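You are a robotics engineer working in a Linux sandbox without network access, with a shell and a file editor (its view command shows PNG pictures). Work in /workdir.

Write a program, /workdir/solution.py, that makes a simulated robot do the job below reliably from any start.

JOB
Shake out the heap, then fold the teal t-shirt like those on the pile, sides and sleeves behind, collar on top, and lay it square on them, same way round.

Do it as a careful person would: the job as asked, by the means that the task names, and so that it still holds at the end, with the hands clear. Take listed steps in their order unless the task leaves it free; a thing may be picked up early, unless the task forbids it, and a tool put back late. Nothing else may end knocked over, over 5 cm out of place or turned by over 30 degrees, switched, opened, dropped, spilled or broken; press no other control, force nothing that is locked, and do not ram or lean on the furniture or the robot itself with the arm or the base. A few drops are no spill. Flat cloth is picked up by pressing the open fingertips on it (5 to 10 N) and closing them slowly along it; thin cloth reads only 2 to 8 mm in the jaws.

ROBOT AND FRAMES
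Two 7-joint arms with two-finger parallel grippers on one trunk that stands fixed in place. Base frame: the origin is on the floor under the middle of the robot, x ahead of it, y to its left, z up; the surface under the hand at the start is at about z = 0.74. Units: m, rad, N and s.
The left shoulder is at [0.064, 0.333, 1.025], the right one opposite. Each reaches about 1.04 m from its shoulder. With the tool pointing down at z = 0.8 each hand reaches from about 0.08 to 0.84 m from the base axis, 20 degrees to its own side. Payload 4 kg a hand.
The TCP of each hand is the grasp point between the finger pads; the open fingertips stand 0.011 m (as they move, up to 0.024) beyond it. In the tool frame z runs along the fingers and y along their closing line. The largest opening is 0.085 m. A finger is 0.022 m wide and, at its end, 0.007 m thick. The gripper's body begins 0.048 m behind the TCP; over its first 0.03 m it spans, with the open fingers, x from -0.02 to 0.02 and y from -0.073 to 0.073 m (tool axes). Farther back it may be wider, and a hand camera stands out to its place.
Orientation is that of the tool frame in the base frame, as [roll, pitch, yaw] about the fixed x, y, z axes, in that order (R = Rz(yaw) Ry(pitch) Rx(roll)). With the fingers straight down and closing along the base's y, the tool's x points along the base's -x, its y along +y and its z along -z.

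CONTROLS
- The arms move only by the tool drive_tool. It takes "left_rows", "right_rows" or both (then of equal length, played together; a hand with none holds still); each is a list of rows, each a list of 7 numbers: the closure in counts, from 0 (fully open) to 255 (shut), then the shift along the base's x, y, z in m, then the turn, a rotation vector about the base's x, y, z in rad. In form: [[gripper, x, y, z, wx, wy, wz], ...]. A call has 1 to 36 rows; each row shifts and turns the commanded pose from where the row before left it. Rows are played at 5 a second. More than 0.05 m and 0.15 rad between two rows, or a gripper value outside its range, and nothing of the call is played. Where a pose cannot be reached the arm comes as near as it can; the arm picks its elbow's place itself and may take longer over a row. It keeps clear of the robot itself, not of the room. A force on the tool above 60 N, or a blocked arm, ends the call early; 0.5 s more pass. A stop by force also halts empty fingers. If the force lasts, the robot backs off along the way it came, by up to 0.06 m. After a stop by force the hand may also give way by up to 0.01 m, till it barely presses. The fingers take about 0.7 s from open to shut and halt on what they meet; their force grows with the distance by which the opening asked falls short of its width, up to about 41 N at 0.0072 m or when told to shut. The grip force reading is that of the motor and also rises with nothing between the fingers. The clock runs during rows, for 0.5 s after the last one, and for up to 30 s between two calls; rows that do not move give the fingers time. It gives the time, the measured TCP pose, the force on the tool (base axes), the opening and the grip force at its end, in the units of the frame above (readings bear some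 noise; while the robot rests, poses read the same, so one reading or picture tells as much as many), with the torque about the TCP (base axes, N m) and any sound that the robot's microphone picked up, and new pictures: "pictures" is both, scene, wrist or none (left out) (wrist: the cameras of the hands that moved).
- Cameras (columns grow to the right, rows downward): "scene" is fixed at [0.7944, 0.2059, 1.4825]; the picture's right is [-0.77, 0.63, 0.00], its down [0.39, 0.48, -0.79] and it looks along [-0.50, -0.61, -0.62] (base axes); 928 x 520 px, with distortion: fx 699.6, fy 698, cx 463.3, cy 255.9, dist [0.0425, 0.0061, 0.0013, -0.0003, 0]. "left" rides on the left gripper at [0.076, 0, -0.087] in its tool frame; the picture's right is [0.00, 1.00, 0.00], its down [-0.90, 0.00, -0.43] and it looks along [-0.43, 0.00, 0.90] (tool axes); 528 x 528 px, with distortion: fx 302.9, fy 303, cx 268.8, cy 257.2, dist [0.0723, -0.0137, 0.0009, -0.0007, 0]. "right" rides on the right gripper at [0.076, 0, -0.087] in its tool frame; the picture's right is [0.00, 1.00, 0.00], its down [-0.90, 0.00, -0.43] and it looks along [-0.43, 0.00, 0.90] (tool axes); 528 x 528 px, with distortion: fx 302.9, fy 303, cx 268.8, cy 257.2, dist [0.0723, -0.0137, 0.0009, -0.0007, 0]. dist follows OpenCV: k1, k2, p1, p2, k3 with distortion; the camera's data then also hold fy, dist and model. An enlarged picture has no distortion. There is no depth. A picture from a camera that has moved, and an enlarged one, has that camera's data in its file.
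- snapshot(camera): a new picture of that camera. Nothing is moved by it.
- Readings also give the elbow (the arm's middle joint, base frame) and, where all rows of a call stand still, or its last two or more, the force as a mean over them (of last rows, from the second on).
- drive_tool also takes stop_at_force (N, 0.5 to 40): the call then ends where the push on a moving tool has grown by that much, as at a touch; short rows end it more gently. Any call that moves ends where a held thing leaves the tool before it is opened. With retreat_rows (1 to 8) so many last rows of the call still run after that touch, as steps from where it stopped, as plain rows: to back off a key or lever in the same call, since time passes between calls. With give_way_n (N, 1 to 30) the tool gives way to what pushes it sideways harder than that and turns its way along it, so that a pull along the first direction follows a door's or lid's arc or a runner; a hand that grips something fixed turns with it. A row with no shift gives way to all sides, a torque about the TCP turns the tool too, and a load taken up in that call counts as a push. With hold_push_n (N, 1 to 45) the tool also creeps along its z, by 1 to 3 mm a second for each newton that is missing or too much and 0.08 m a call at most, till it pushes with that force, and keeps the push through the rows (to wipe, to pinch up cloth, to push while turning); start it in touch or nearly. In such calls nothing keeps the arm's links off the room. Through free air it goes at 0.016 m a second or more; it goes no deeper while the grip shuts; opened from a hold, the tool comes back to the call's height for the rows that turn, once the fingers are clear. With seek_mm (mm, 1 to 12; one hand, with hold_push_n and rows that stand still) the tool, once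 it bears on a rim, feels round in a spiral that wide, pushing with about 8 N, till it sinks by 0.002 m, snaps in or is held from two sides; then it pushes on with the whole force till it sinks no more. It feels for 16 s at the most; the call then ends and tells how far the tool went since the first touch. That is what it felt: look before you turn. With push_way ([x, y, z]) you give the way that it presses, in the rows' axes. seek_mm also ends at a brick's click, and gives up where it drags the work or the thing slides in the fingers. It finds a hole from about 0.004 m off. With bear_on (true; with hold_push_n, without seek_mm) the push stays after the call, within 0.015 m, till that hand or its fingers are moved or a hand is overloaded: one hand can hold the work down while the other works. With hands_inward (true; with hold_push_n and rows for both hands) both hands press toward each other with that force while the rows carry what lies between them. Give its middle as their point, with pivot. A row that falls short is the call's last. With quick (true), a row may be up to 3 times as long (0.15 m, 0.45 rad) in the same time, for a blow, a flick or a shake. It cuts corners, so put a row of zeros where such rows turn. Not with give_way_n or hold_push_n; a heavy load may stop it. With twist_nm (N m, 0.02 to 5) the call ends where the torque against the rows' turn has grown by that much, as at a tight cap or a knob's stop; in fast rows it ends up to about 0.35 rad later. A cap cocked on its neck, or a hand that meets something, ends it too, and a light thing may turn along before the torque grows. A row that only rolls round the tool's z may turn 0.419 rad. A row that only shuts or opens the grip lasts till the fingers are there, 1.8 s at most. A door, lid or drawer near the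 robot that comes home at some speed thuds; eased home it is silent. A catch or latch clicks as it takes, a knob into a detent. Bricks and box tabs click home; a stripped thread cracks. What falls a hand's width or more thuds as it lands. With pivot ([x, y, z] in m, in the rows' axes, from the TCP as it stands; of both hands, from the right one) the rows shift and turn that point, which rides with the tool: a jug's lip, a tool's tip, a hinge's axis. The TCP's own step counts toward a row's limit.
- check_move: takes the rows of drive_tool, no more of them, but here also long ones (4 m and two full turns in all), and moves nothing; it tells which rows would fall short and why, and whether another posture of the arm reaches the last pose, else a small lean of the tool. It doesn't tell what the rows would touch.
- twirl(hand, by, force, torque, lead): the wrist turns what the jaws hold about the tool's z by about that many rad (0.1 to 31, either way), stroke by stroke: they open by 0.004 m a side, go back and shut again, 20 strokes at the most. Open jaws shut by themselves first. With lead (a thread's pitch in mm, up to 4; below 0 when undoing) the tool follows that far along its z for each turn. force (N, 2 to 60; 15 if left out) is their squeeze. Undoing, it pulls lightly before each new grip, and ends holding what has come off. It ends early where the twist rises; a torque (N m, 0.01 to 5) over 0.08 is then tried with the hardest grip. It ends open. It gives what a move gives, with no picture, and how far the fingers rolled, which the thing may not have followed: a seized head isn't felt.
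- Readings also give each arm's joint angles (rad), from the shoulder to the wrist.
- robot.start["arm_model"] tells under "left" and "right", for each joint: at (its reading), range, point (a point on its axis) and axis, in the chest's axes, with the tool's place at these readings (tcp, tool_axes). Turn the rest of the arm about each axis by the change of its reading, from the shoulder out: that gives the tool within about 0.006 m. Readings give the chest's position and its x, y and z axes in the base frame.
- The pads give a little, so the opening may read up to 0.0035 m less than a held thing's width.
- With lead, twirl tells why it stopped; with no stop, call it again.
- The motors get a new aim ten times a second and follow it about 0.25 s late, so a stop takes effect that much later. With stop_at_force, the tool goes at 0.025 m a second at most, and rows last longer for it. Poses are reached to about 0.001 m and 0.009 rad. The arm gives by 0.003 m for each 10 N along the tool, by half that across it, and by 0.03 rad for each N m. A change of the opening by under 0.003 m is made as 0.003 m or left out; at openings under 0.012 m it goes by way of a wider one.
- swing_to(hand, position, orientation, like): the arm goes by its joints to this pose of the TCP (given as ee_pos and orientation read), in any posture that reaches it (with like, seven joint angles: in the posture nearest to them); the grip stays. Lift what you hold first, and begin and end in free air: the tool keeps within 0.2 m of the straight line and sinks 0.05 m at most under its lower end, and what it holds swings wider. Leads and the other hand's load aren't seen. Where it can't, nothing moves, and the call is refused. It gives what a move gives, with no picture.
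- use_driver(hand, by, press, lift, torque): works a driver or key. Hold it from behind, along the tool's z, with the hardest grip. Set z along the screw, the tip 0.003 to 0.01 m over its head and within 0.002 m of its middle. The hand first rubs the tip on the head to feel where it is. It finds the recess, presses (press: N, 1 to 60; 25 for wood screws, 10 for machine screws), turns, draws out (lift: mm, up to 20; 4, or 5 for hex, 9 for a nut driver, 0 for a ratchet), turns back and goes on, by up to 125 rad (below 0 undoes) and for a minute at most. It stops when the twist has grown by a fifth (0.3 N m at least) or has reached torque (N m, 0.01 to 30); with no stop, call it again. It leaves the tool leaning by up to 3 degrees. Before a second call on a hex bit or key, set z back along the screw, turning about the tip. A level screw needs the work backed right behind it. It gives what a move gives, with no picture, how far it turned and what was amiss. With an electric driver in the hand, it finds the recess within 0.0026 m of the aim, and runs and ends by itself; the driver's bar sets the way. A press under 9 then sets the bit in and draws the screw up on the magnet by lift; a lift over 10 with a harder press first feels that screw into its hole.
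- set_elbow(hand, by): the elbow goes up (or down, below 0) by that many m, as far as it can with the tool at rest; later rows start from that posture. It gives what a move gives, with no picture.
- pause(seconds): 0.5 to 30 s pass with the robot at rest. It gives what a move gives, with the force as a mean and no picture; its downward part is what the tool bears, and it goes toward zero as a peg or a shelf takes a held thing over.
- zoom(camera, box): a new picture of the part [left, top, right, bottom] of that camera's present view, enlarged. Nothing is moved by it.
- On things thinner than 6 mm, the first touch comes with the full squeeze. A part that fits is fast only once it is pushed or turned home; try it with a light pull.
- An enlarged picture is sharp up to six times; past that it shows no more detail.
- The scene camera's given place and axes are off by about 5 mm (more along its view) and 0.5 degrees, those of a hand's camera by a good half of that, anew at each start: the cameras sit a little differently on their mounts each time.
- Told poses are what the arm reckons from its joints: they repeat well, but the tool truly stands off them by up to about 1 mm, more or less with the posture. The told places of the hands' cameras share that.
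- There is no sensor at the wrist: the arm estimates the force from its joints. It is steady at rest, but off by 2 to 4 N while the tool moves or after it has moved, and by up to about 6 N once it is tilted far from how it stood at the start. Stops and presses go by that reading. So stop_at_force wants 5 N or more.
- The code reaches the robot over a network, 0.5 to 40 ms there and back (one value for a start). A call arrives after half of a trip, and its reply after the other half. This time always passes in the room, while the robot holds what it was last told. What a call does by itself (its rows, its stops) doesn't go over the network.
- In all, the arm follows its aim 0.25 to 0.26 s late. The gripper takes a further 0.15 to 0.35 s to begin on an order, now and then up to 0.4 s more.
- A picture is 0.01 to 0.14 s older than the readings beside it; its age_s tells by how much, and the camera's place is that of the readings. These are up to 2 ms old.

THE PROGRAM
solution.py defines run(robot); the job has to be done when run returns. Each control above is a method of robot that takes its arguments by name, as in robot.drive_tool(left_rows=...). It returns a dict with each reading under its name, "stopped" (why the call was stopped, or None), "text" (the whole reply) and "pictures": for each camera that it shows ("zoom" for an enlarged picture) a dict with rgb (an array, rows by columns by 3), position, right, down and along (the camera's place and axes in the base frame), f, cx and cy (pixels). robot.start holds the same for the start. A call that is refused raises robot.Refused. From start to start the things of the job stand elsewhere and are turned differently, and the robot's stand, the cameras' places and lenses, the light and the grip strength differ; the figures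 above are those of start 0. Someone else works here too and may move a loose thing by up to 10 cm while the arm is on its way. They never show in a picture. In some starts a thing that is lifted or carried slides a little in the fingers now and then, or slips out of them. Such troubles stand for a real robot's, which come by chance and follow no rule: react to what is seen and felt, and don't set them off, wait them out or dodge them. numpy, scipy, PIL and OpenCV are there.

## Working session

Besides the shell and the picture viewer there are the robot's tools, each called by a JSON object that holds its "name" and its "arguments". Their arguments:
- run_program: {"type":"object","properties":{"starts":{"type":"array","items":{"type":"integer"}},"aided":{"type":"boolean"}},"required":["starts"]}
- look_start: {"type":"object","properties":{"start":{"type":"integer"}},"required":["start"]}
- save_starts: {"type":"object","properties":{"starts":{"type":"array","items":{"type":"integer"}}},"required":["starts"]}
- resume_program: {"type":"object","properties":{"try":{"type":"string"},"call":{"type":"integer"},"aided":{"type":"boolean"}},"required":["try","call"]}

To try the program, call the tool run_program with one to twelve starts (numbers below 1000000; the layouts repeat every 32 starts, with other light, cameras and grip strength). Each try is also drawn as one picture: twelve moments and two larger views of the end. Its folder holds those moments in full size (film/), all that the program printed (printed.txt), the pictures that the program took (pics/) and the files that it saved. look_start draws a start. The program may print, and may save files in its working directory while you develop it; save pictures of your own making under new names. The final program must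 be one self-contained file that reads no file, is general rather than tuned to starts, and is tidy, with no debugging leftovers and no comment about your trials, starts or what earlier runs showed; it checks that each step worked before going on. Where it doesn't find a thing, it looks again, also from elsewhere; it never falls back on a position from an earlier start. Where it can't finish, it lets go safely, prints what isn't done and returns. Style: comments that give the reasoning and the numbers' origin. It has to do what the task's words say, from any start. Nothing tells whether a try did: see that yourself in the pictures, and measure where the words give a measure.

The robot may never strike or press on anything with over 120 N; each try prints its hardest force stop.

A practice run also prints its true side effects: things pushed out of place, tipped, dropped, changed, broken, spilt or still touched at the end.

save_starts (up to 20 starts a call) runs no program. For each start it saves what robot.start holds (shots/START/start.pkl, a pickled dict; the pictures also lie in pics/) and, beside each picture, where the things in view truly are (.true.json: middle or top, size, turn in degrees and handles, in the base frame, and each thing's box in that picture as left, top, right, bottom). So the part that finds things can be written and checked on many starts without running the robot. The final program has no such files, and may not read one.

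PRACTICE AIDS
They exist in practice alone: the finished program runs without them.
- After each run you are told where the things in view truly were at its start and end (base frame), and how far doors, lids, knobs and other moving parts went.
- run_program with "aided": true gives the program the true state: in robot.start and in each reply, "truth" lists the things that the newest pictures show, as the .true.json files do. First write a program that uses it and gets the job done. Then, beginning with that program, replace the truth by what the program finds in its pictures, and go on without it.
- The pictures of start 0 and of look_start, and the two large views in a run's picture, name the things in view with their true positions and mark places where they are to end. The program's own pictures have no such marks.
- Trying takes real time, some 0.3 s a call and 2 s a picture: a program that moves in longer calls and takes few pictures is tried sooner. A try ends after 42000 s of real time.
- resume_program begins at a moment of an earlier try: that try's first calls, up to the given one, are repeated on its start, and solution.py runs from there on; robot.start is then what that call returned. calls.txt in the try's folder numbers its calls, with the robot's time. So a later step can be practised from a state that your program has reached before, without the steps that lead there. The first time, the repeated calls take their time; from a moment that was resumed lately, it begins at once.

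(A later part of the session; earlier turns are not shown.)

View /workdir/v/g1.png

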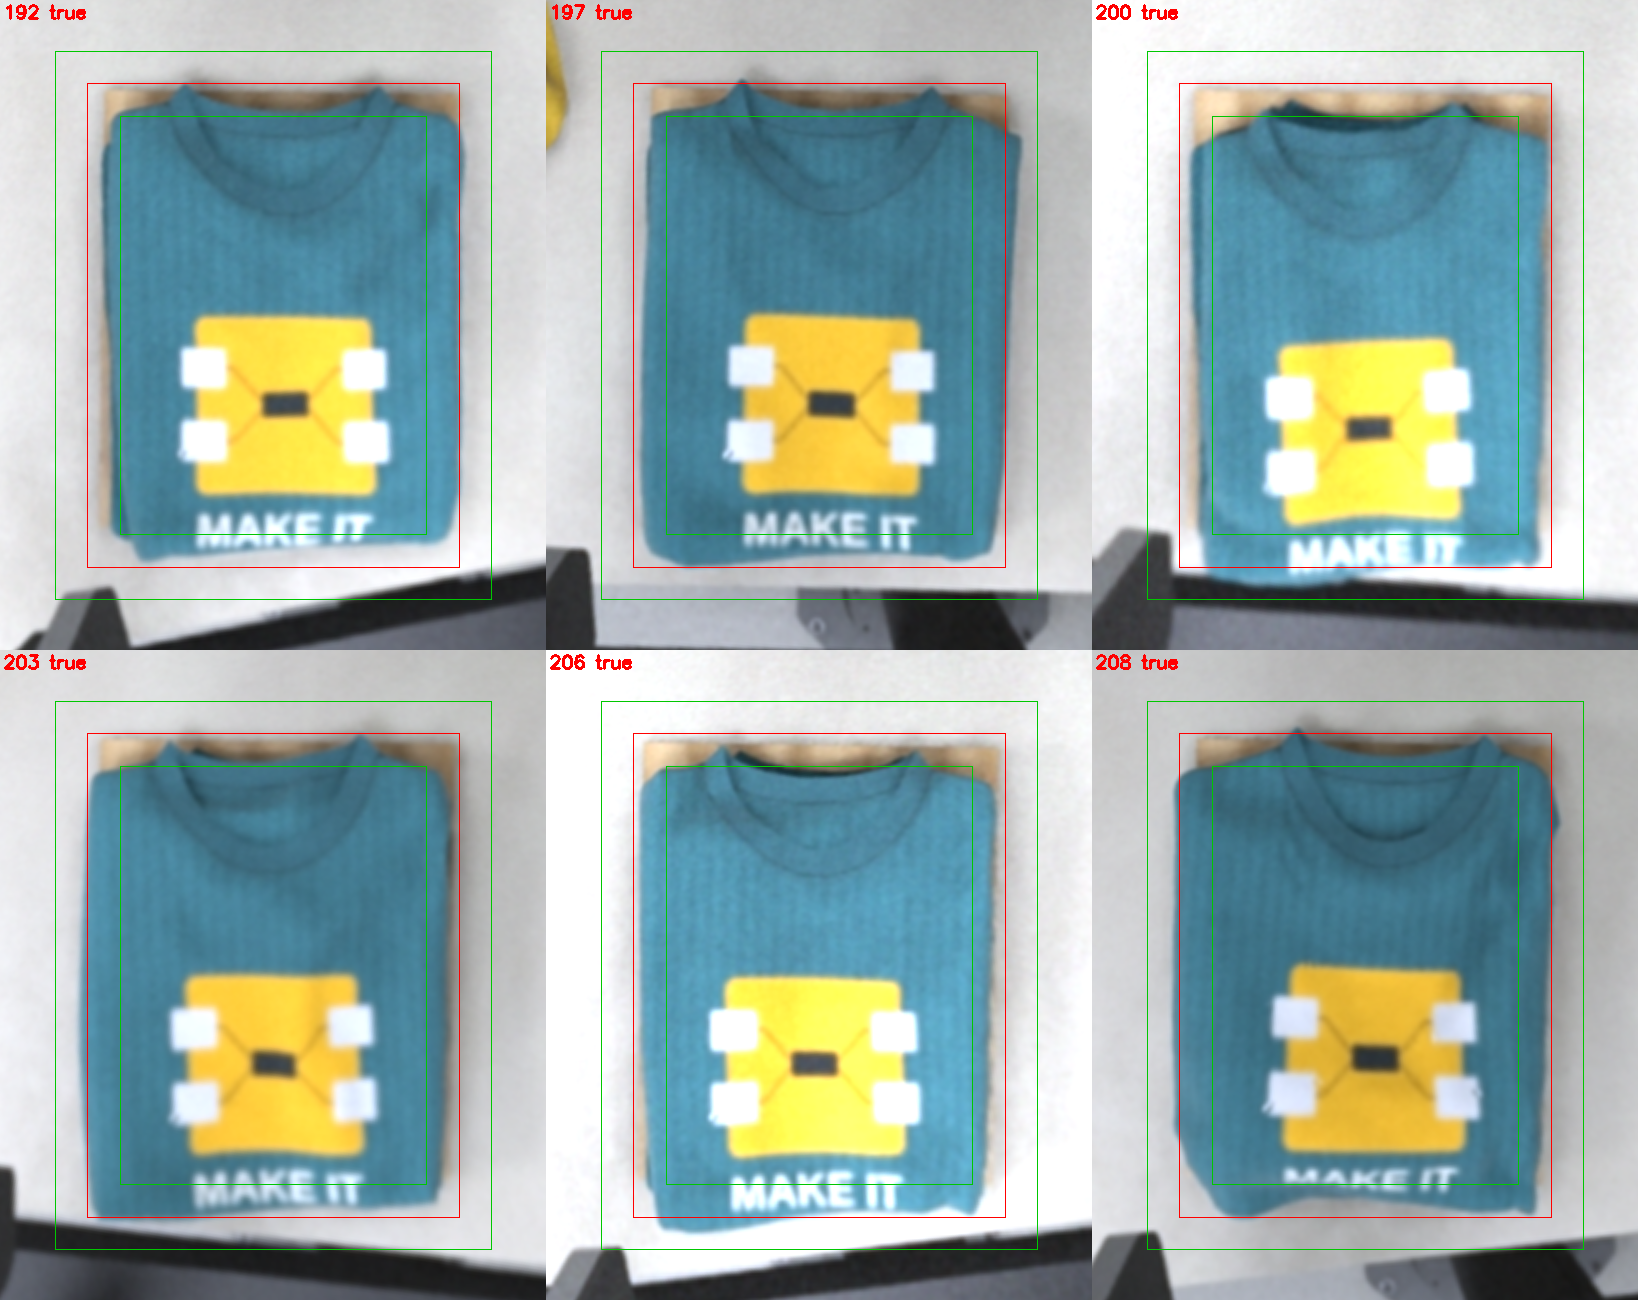

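View /workdir/v/g2.png

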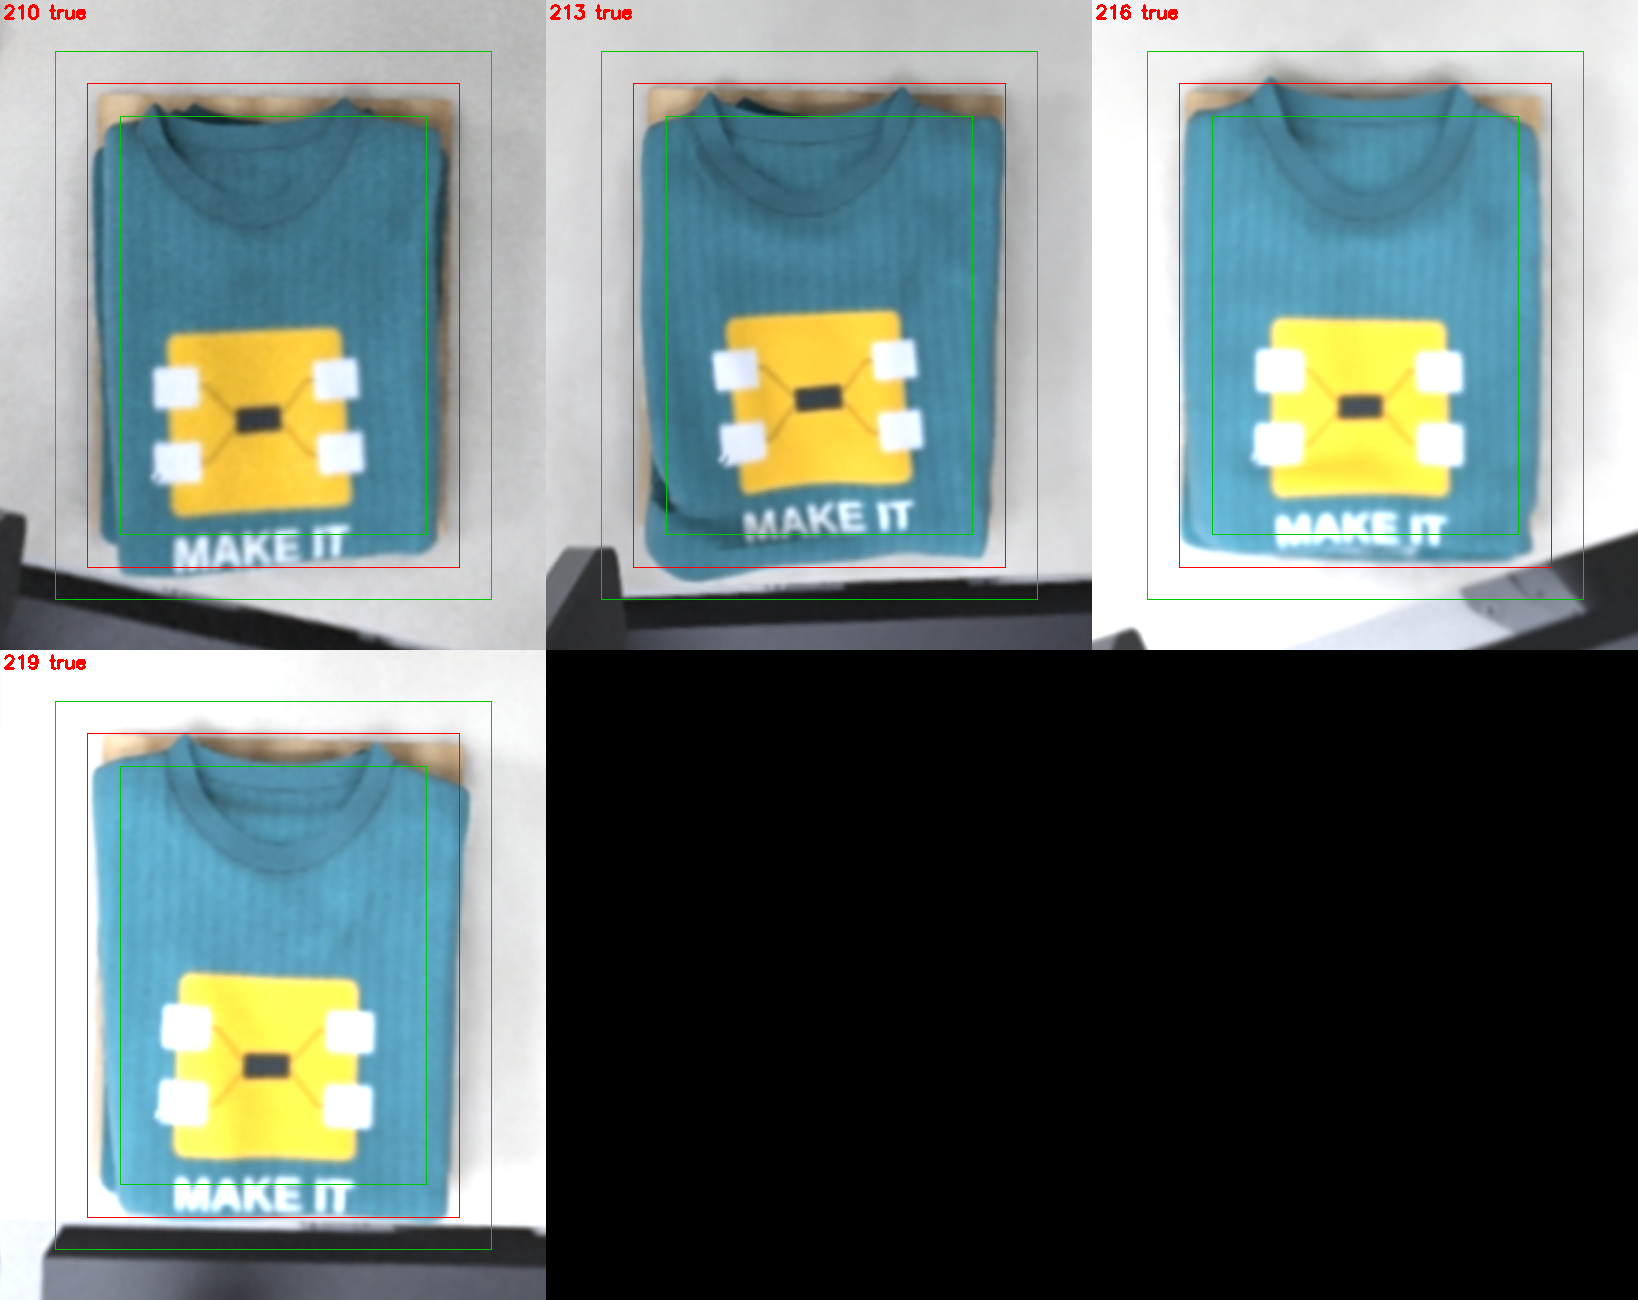

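```bash
cd /workdir; for s in 195 223; do echo == $s; cat runs/021_start$s/printed.txt; ls -l --time-style=full-iso runs/021_start$s/pics | grep png | awk '{print $7, $9}' | cut -c1-8,19- | tr '\n' ';'; echo; ls -l --time-style=full-iso runs/021_start$s | awk '{print $7,$9}'; done; echo; for s in 192 197 200 203 206 208 210 213 216 219; do ls -l --time-style=full-iso runs/021_start$s/film.png | awk '{print $7,$9}'; done; grep -n -i "block\|stopped\|short" runs/021_start*/calls.txt | cut -c1-260 | head -30; head -5 runs/021_start208/calls.txt | cut -c1-300
```

```text
== 195
folding it again, since it is not smooth
00:00:00 000_left.png;00:00:00 000_right.png;00:00:00 000_scene.png;00:00:00 006_left.png;00:00:00 007_right.png;00:00:00 011_left.png;00:00:00 012_right.png;00:00:00 015_right.png;00:00:00 026_left.png;00:00:00 040_right.png;00:00:00 061_right.png;00:00:00 062_right.png;00:00:00 088_left.png;00:00:00 089_right.png;00:00:00 112_left.png;00:00:00 113_right.png;00:00:00 136_left.png;00:00:00 137_right.png;00:00:00 151_left.png;
 
16:58:47.379978324 pics
16:47:48.183892456 printed.txt
14:33:09.823415846 solution.py
== 223
setback: no cloth in the right hand
setback: no cloth in the right hand
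00:00:00 000_left.png;00:00:00 000_right.png;00:00:00 000_scene.png;00:00:00 006_left.png;00:00:00 007_right.png;00:00:00 009_left.png;00:00:00 010_right.png;00:00:00 012_left.png;00:00:00 013_right.png;00:00:00 018_left.png;00:00:00 019_right.png;00:00:00 022_right.png;00:00:00 033_left.png;00:00:00 049_right.png;00:00:00 069_right.png;00:00:00 088_right.png;00:00:00 107_right.png;00:00:00 108_right.png;00:00:00 132_left.png;00:00:00 133_right.png;00:00:00 156_left.png;00:00:00 157_right.png;
 
16:48:06.779949549 pics
15:45:27.963928816 printed.txt
14:35:02.178072065 solution.py

00:00:00.000000000 runs/021_start192/film.png
00:00:00.000000000 runs/021_start197/film.png
00:00:00.000000000 runs/021_start200/film.png
00:00:00.000000000 runs/021_start203/film.png
00:00:00.000000000 runs/021_start206/film.png
00:00:00.000000000 runs/021_start208/film.png
00:00:00.000000000 runs/021_start210/film.png
00:00:00.000000000 runs/021_start213/film.png
00:00:00.000000000 runs/021_start216/film.png
00:00:00.000000000 runs/021_start219/film.png
1 2.2 s drive_tool
2 11.5 s swing_to
3 19.3 s swing_to
4 19.3 s snapshot
5 19.5 s snapshot
```

View /workdir/runs/021_start208/film.png

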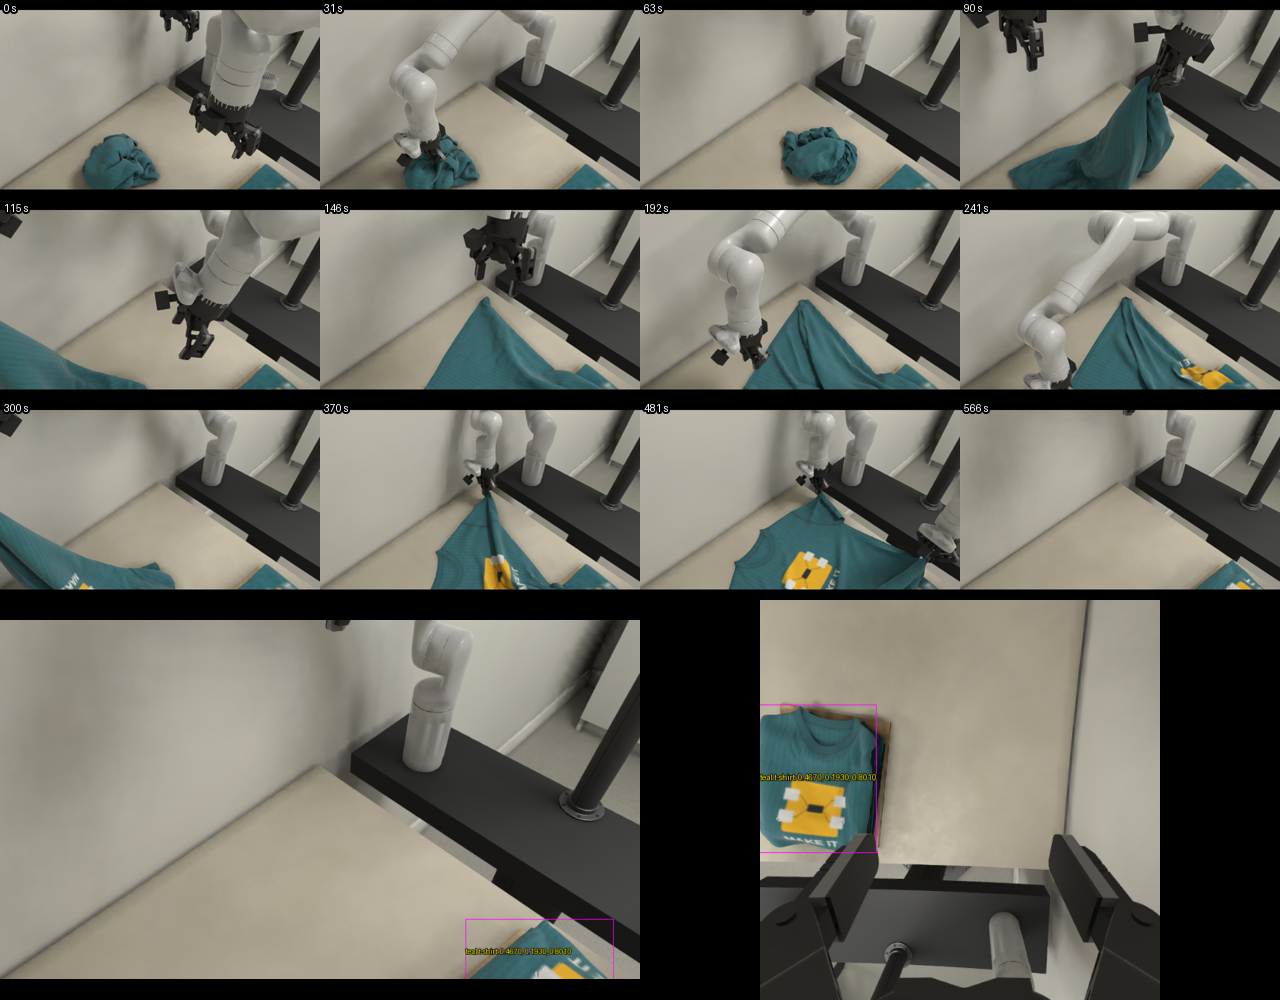

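View /workdir/runs/021_start213/film.png

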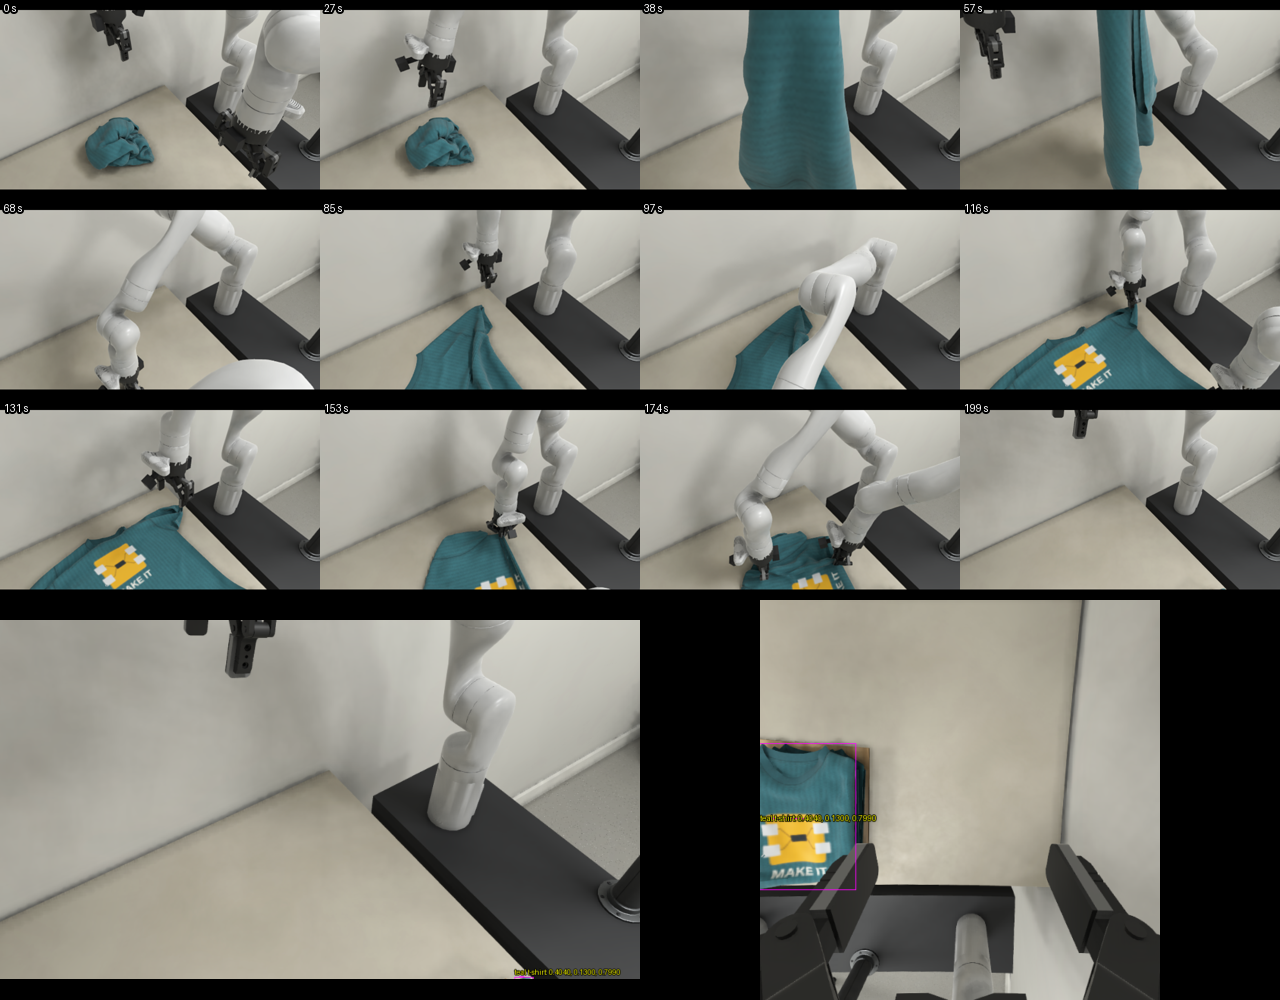

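```bash
cd /workdir; python - <<'E'
import cv2, numpy as np
def sheet(files,out,w=400,cols=4):
    ims=[]
    for f in files:
        im=cv2.resize(cv2.imread(f),(w,w)); cv2.putText(im,f.split('start')[1].replace('/pics/',' ')[:-4],(4,16),0,0.55,(0,0,255),2); ims.append(im)
    while len(ims)%cols: ims.append(np.zeros_like(ims[0]))
    cv2.imwrite(out,np.vstack([np.hstack(ims[i:i+cols]) for i in range(0,len(ims),cols)]))
a='runs/021_start195/pics/';b='runs/021_start223/pics/'
sheet([a+x+'.png' for x in ('089_right','113_right','136_left','151_left')]+[b+x+'.png' for x in ('011_left' if 0 else '013_right','022_right','108_right','133_right','156_left','157_right','010_right','019_right')],'v/a.png')
E
cat runs/021_start208/calls.txt | awk '{printf "%s:%s:%s ", $1,$2,substr($4,1,2)}' | fold -w 220; echo; ls runs/021_start208/pics | grep png | tr '\n' ' '; cat runs/021_start208/printed.txt; ls runs/021_start208 runs/021_start208/film
```

```text
1:2.2:dr 2:11.5:sw 3:19.3:sw 4:19.3:sn 5:19.5:sn 6:20.7:dr 7:22.0:sw 8:22.9:sw 9:22.9:sn 10:23.0:sn 11:26.0:dr 12:26.1:sn 13:27.7:dr 14:29.8:dr 15:31.1:dr 16:33.4:dr 17:36.0:dr 18:38.5:dr 19:40.7:dr 20:42.9:dr 21:43.0:sn
 22:45.7:dr 23:47.0:dr 24:48.3:dr 25:49.6:dr 26:51.0:dr 27:52.7:dr 28:55.3:dr 29:56.9:dr 30:59.5:dr 31:61.5:sw 32:63.1:sw 33:63.2:sn 34:63.3:sn 35:65.9:dr 36:66.0:sn 37:67.7:dr 38:69.7:dr 39:72.0:dr 40:73.9:dr 41:76.5:dr
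 42:78.7:dr 43:81.0:dr 44:81.0:sn 45:83.7:dr 46:85.0:dr 47:86.9:dr 48:88.2:dr 49:90.0:dr 50:91.8:dr 51:93.8:dr 52:95.7:dr 53:97.2:dr 54:97.3:sn 55:98.9:dr 56:100.4:dr 57:101.7:dr 58:103.0:dr 59:104.4:dr 60:107.0:dr 61:10
8.7:dr 62:110.7:dr 63:112.7:dr 64:115.0:dr 65:115.1:sn 66:117.7:dr 67:119.0:dr 68:120.9:dr 69:122.2:dr 70:124.7:dr 71:126.2:dr 72:128.0:dr 73:128.9:dr 74:130.7:dr 75:133.2:dr 76:135.2:dr 77:137.3:dr 78:138.3:dr 79:140.9:
dr 80:140.9:sn 81:143.4:dr 82:144.4:dr 83:145.7:dr 84:145.8:sn 85:147.3:dr 86:149.4:dr 87:150.8:dr 88:152.1:dr 89:153.4:dr 90:155.9:dr 91:158.0:dr 92:160.7:dr 93:162.6:dr 94:164.3:dr 95:164.3:sn 96:166.2:dr 97:167.6:dr 9
8:168.9:dr 99:170.7:dr 100:172.4:dr 101:174.1:dr 102:175.9:dr 103:177.1:dr 104:178.8:dr 105:180.5:dr 106:181.8:dr 107:183.1:dr 108:184.1:dr 109:186.7:dr 110:186.7:sn 111:188.2:dr 112:189.2:dr 113:190.5:dr 114:190.6:sn 11
5:192.1:dr 116:194.2:dr 117:195.5:dr 118:196.9:dr 119:198.2:dr 120:200.7:dr 121:203.4:dr 122:206.1:dr 123:208.0:dr 124:209.5:dr 125:209.5:sn 126:211.4:dr 127:212.8:dr 128:214.1:dr 129:215.4:dr 130:217.5:dr 131:219.0:dr 1
32:220.8:dr 133:222.4:dr 134:224.8:dr 135:226.6:dr 136:227.9:dr 137:229.2:dr 138:230.2:dr 139:232.2:dr 140:232.2:sn 141:233.9:dr 142:234.8:dr 143:236.2:dr 144:236.2:sn 145:238.5:dr 146:239.8:dr 147:241.2:dr 148:242.5:dr 
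149:244.3:dr 150:246.8:dr 151:249.5:dr 152:252.2:dr 153:254.2:dr 154:255.8:dr 155:255.8:sn 156:257.8:dr 157:259.1:dr 158:260.9:dr 159:262.2:dr 160:264.8:dr 161:267.0:dr 162:268.8:dr 163:269.8:dr 164:272.1:dr 165:274.6:dr
 166:275.9:dr 167:277.1:dr 168:278.0:dr 169:280.6:dr 170:280.6:sn 171:282.5:dr 172:283.4:dr 173:284.9:dr 174:285.0:sn 175:286.6:dr 176:287.9:dr 177:289.2:dr 178:290.6:dr 179:291.9:dr 180:293.6:dr 181:295.7:dr 182:298.3:d
r 183:300.3:dr 184:302.6:dr 185:302.6:sn 186:304.6:dr 187:305.9:dr 188:307.2:dr 189:308.6:dr 190:311.1:dr 191:312.8:dr 192:314.5:dr 193:316.2:dr 194:318.0:dr 195:320.4:dr 196:321.9:dr 197:323.7:dr 198:324.7:dr 199:326.5:
dr 200:326.6:sn 201:329.4:dr 202:330.4:dr 203:331.7:dr 204:331.7:sn 205:333.4:dr 206:334.9:dr 207:336.2:dr 208:337.5:dr 209:338.9:dr 210:340.7:dr 211:342.5:dr 212:344.4:dr 213:346.3:dr 214:348.6:dr 215:348.6:sn 216:351.4
:dr 217:352.7:dr 218:354.5:dr 219:356.4:dr 220:358.8:dr 221:360.5:dr 222:362.3:dr 223:364.0:dr 224:366.4:dr 225:368.1:dr 226:370.2:dr 227:372.3:dr 228:373.2:dr 229:375.8:dr 230:375.8:sn 231:377.4:dr 232:378.3:dr 233:379.
8:dr 234:379.8:sn 235:381.8:dr 236:384.0:dr 237:385.3:dr 238:386.6:dr 239:388.0:dr 240:389.7:dr 241:392.4:dr 242:395.0:dr 243:396.9:dr 244:398.6:dr 245:398.6:sn 246:400.8:dr 247:402.1:dr 248:403.4:dr 249:404.8:dr 250:407
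.3:dr 251:409.6:dr 252:411.3:dr 253:412.4:dr 254:414.8:dr 255:416.0:dr 256:417.2:dr 257:419.2:dr 258:421.1:dr 259:423.2:dr 260:424.8:dr 261:424.8:sn 262:426.8:dr 263:428.1:dr 264:429.5:dr 265:431.3:dr 266:433.1:dr 267:43
5.5:dr 268:437.3:dr 269:439.2:dr 270:441.4:dr 271:443.8:dr 272:445.2:dr 273:447.3:dr 274:448.3:dr 275:450.1:dr 276:450.2:sn 277:450.6:sn 278:452.5:dr 279:453.8:dr 280:456.1:dr 281:457.4:dr 282:458.7:dr 283:460.1:dr 284:4
61.4:dr 285:463.9:dr 286:466.6:dr 287:468.2:dr 288:470.1:dr 289:472.3:dr 290:475.1:dr 291:477.4:dr 292:479.1:dr 293:481.4:dr 294:483.5:dr 295:484.6:dr 296:486.1:dr 297:487.9:sw 298:490.3:sw 299:490.3:sn 300:490.5:sn 301:
494.6:sw 302:496.9:dr 303:499.2:dr 304:501.5:dr 305:504.0:dr 306:505.8:dr 307:507.2:dr 308:509.7:dr 309:512.3:dr 310:514.8:dr 311:515.8:dr 312:517.7:dr 313:519.9:dr 314:521.3:dr 315:522.4:dr 316:523.4:dr 317:524.9:dr 318
:526.8:sw 319:529.4:sw 320:529.5:sn 321:529.6:sn 322:532.9:dr 323:535.2:dr 324:536.5:dr 325:538.8:dr 326:540.1:dr 327:542.0:dr 328:544.5:dr 329:546.3:dr 330:548.5:dr 331:549.6:pa 332:551.3:dr 333:553.0:dr 334:555.2:dr 33
5:557.3:dr 336:558.6:dr 337:559.6:dr 338:561.6:dr 339:563.6:sw 340:565.9:sw 341:565.9:sn 342:566.0:sn 
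000_left.png 000_right.png 000_scene.png 006_left.png 007_right.png 011_left.png 012_right.png 015_right.png 026_left.png 042_left.png 043_right.png 045_right.png 055_left.png 068_right.png 082_left.png 100_right.png 105_right.png 118_left.png 135_right.png 139_right.png 152_left.png 169_right.png 173_right.png 186_left.png 202_right.png 207_right.png 219_left.png 235_right.png 239_right.png 251_left.png 268_right.png 272_right.png 284_left.png 301_left.png 317_right.png 318_right.png 342_left.png 343_right.png 364_left.png 365_right.png 387_left.png 388_right.png setback: no cloth in the left hand
setback: stopped in row 3 (right hand): the arm was blocked (upper arm on something outside); the commanded pose is now the measured one
done
runs/021_start208:
calls.txt
film
film.png
pics
printed.txt
solution.py

runs/021_start208/film:
00_0s.png
01_31s.png
02_63s.png
03_90s.png
04_115s.png
05_146s.png
06_192s.png
07_241s.png
08_300s.png
09_370s.png
10_481s.png
11_566s.png
```

View /workdir/v/a.png

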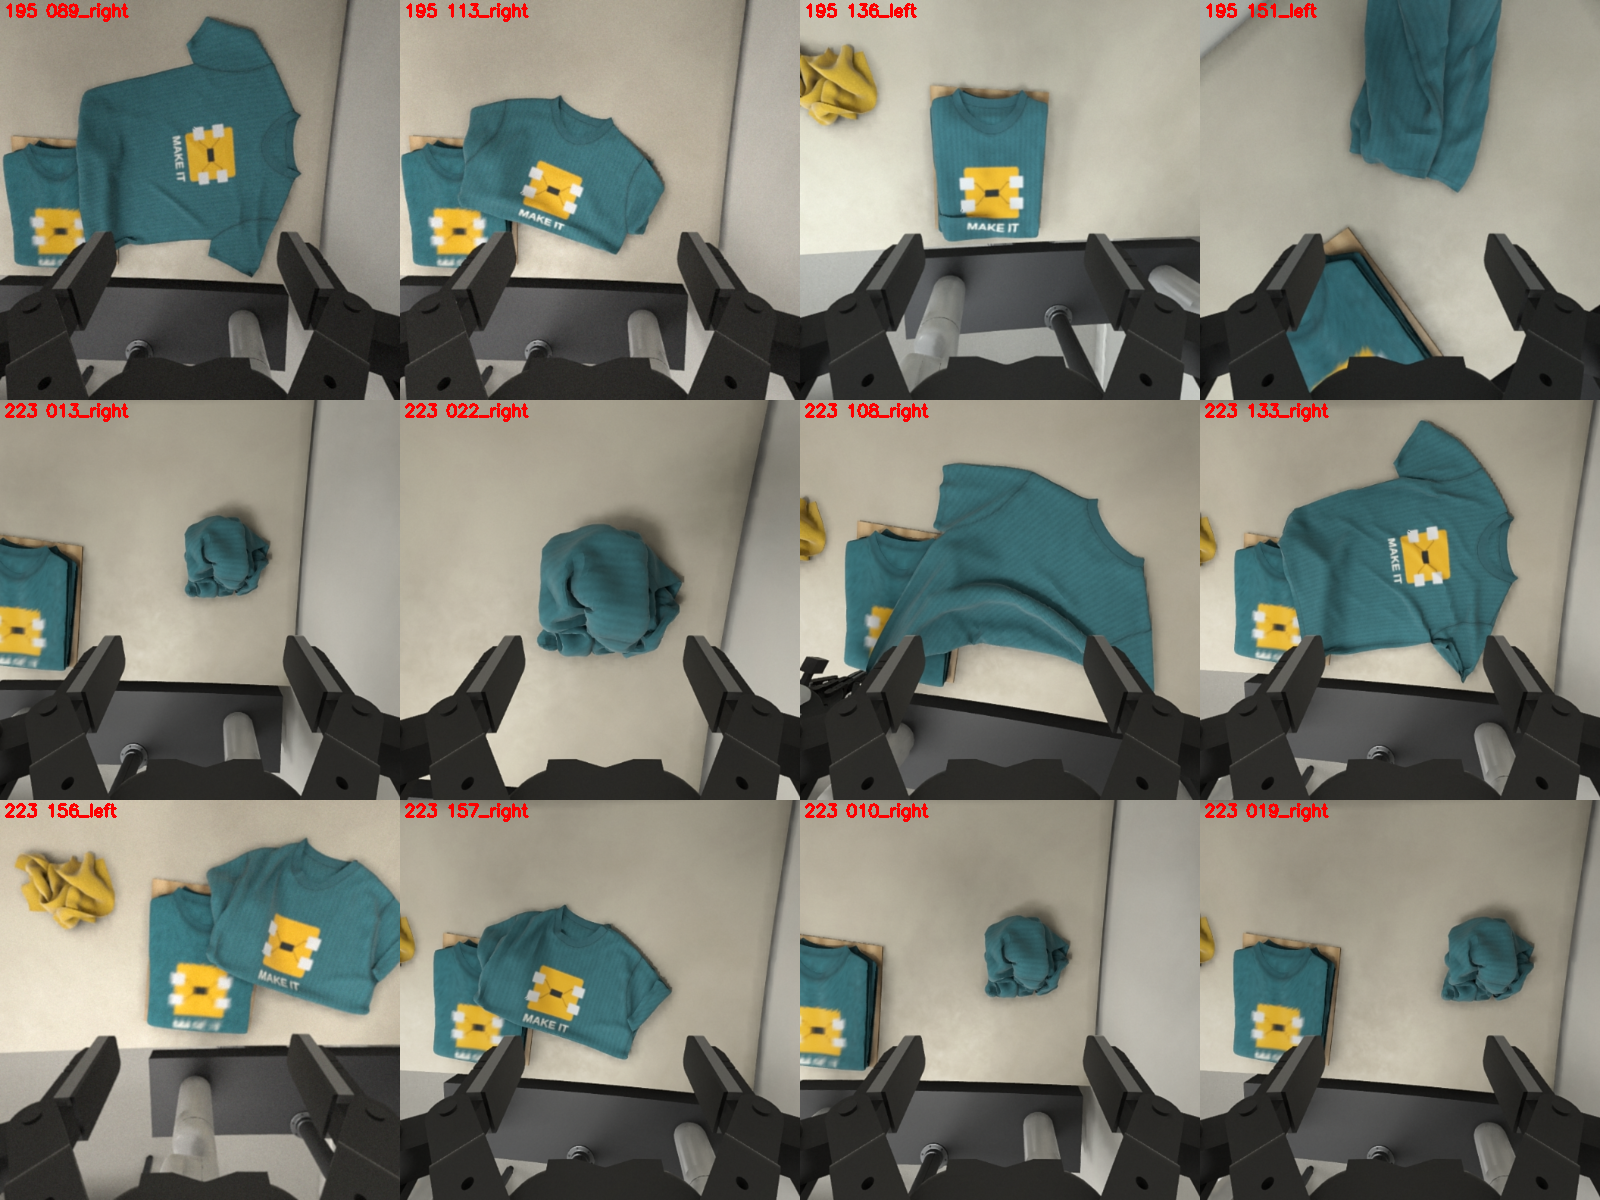

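```bash
cd /workdir; cat > tools/sh.py <<'E'
import cv2, numpy as np, sys, glob
def sheet(files,out,w=264,cols=7):
    ims=[]
    for f in files:
        im=cv2.resize(cv2.imread(f),(w,w),interpolation=cv2.INTER_AREA); cv2.putText(im,f.split('start')[1].replace('/pics/',' ')[:-4],(4,16),0,0.5,(0,0,255),2); ims.append(im)
    while len(ims)%cols: ims.append(np.zeros_like(ims[0]))
    cv2.imwrite(out,np.vstack([np.hstack(ims[i:i+cols]) for i in range(0,len(ims),cols)]))
if __name__=='__main__':
    fs=sorted(glob.glob('/workdir/runs/%s/pics/*.png'%sys.argv[1]))
    fs=[f for f in fs if int(f.split('/')[-1][:3])>=int(sys.argv[2])]
    sheet(fs,'/workdir/v/%s.png'%sys.argv[3])
E
python tools/sh.py 021_start208 15 a; python tools/sh.py 021_start197 15 b; cat dry.py | head -80; cat sim/drytest.py
```

```text
"""development only: the whole motion sequence with no cloth, never lower than FLOOR"""
import sys; sys.path.insert(0,'/workdir')
import numpy as np, traceback, fold, logbot
from fold import *
from logbot import log
def dry(robot,FLOOR=.91,whole=True,survey=None):
    fold.print=log
    class A(Arms):
        def check_hold(s): pass
        def move(s,paths,speed=.25,most_rows=6):
            paths={h:[np.r_[p[:2],max(p[2],FLOOR),p[3:]] for p in P] for h,P in paths.items()}
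            try: Arms.move(s,paths,speed,most_rows)
            except Setback as e: log('SETBACK',e)
            for h in paths:
                if np.linalg.norm(s.at[h][:3]-paths[h][-1][:3])>.01: log('SHORT',h,s.at[h].round(3),paths[h][-1].round(3))
        def pinch(s,targets,opening,unsure=0): s.opening.update(dict.fromkeys(targets,opening)); s.move({h:[p+.09*UP,p] for h,p in targets.items()},.4); s.holding|=set(targets)
    class J(Job):
        def take_tip(s,hand,direction,watch):
            a=s.arms; a.move({hand:[watch]},.4); xy=s.next or a.at[OTHER[hand]][:2]+direction*.36; s.next=None; s.pinch({hand:a.facing(hand,xy,TABLE)},.04)
        def take_photos(s):
            if s.pile is None: Job.take_photos(s)
    j=J(robot); j.arms=a=A(robot); j.next=None
    if survey: survey(j)
    else: j.survey()
    log('pile',j.pile.round(3),'wall',j.wall,'near',j.near)
    if not whole: return
    j.look()
    y=j.right; a.move({**j.waiting(),'right':[a.facing('right',(.55,y+.16),z,t) for z,t in((1.02,20),(.82,0))]},.4)
    j.hang=.56; j.trail('right'); a.open(['right']); j.trail('left'); a.open(['left']); j.trail('right')
    j.lay(.65,.47,y+.105,max(j.near+.02,j.pile[0]-.11)); e=a.at['right'][0]; a.release(['right']); w=spot((e+.24,y+.36),1.15,0,20)
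    a.move({'right':[spot((.5,y+.2),1.,0),w]},.4); j.next=(e+.45,y+.52); j.take_tip('right',None,w); j.lay(SIDE_SPAN,.67,y+.14,j.near+.015,.03); a.release(HANDS); j.look()
    pose=np.array([j.near+.25,y+.31,-75.])
    for xy in placed(pose,[(.085,.36),(.085,-.35)]):
        w=a.facing('right',np.maximum(xy-[.05,0],[.42,j.wall+.12]),1.05,15); a.move({**j.waiting(),'right':[w]},.4); j.next=tuple(np.maximum(xy,[j.near,j.wall+.085])); j.take_tip('right',None,w); j.trail('right'); j.look()
    V=TopView([],TABLE); V.cloth=area_of(placed(pose,SHIRT))
    j.fold_across(V,pose); j.look()
    pose=np.r_[np.array([max(j.near+.03,.31),y+.265])+.205*heading(70)+.113*heading(-20),-20.]
    V.cloth=area_of(placed(pose,mirrored([(FOLD_EDGE,SEAM),*SLEEVE,SHOULDER,*NECK])))
    j.take_collar(pose); j.trail('right'); j.look(); j.fold_onto_pile(V,pose); j.look(); j.take_collar(j.pile); j.trail('right')
import sys; sys.path.insert(0,'/workdir')
from fake import *
import dry, fold, logbot, os
from multiprocessing import Pool
def job(n):
    out=f'/tmp/dry{n}'; os.makedirs(out,exist_ok=True); os.chdir(out); open('log.txt','w'); f=Fake(n,False,out); f.picture=lambda n:dict(rgb=np.ones((8,8,3)),position=np.ones(3),cx=1,cy=1,f=1); f.begin()
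    def survey(j):
        j.arms.unpark(j.lookouts()); p=f.w.pile; j.pile=np.r_[p[:2]-.06*fold.heading(np.degrees(p[2])),np.degrees(p[2])]; j.wall=f.w.wall; j.right=max(j.wall,j.pile[1]-.7); j.near=max(.26,j.pile[0]-.17)
    R=logbot.Logged(f,1e9,False); dry.dry(R,0,survey=survey)
    W={i+1:x[3].split('<dry')[0].split('<')[-1] for i,x in enumerate(R.L)}
    print(n,f.w.wall,f.w.pile.round(2),'; '.join(f'{k}{v[0]}({v[1]} {W[v[1]]})' for k,v in f.worst.items()),[l for l in open('log.txt') if l.startswith('S')],flush=True)
with Pool(2) as p: p.map(job,[int(a) for a in sys.argv[1:]] or range(32),1)
```

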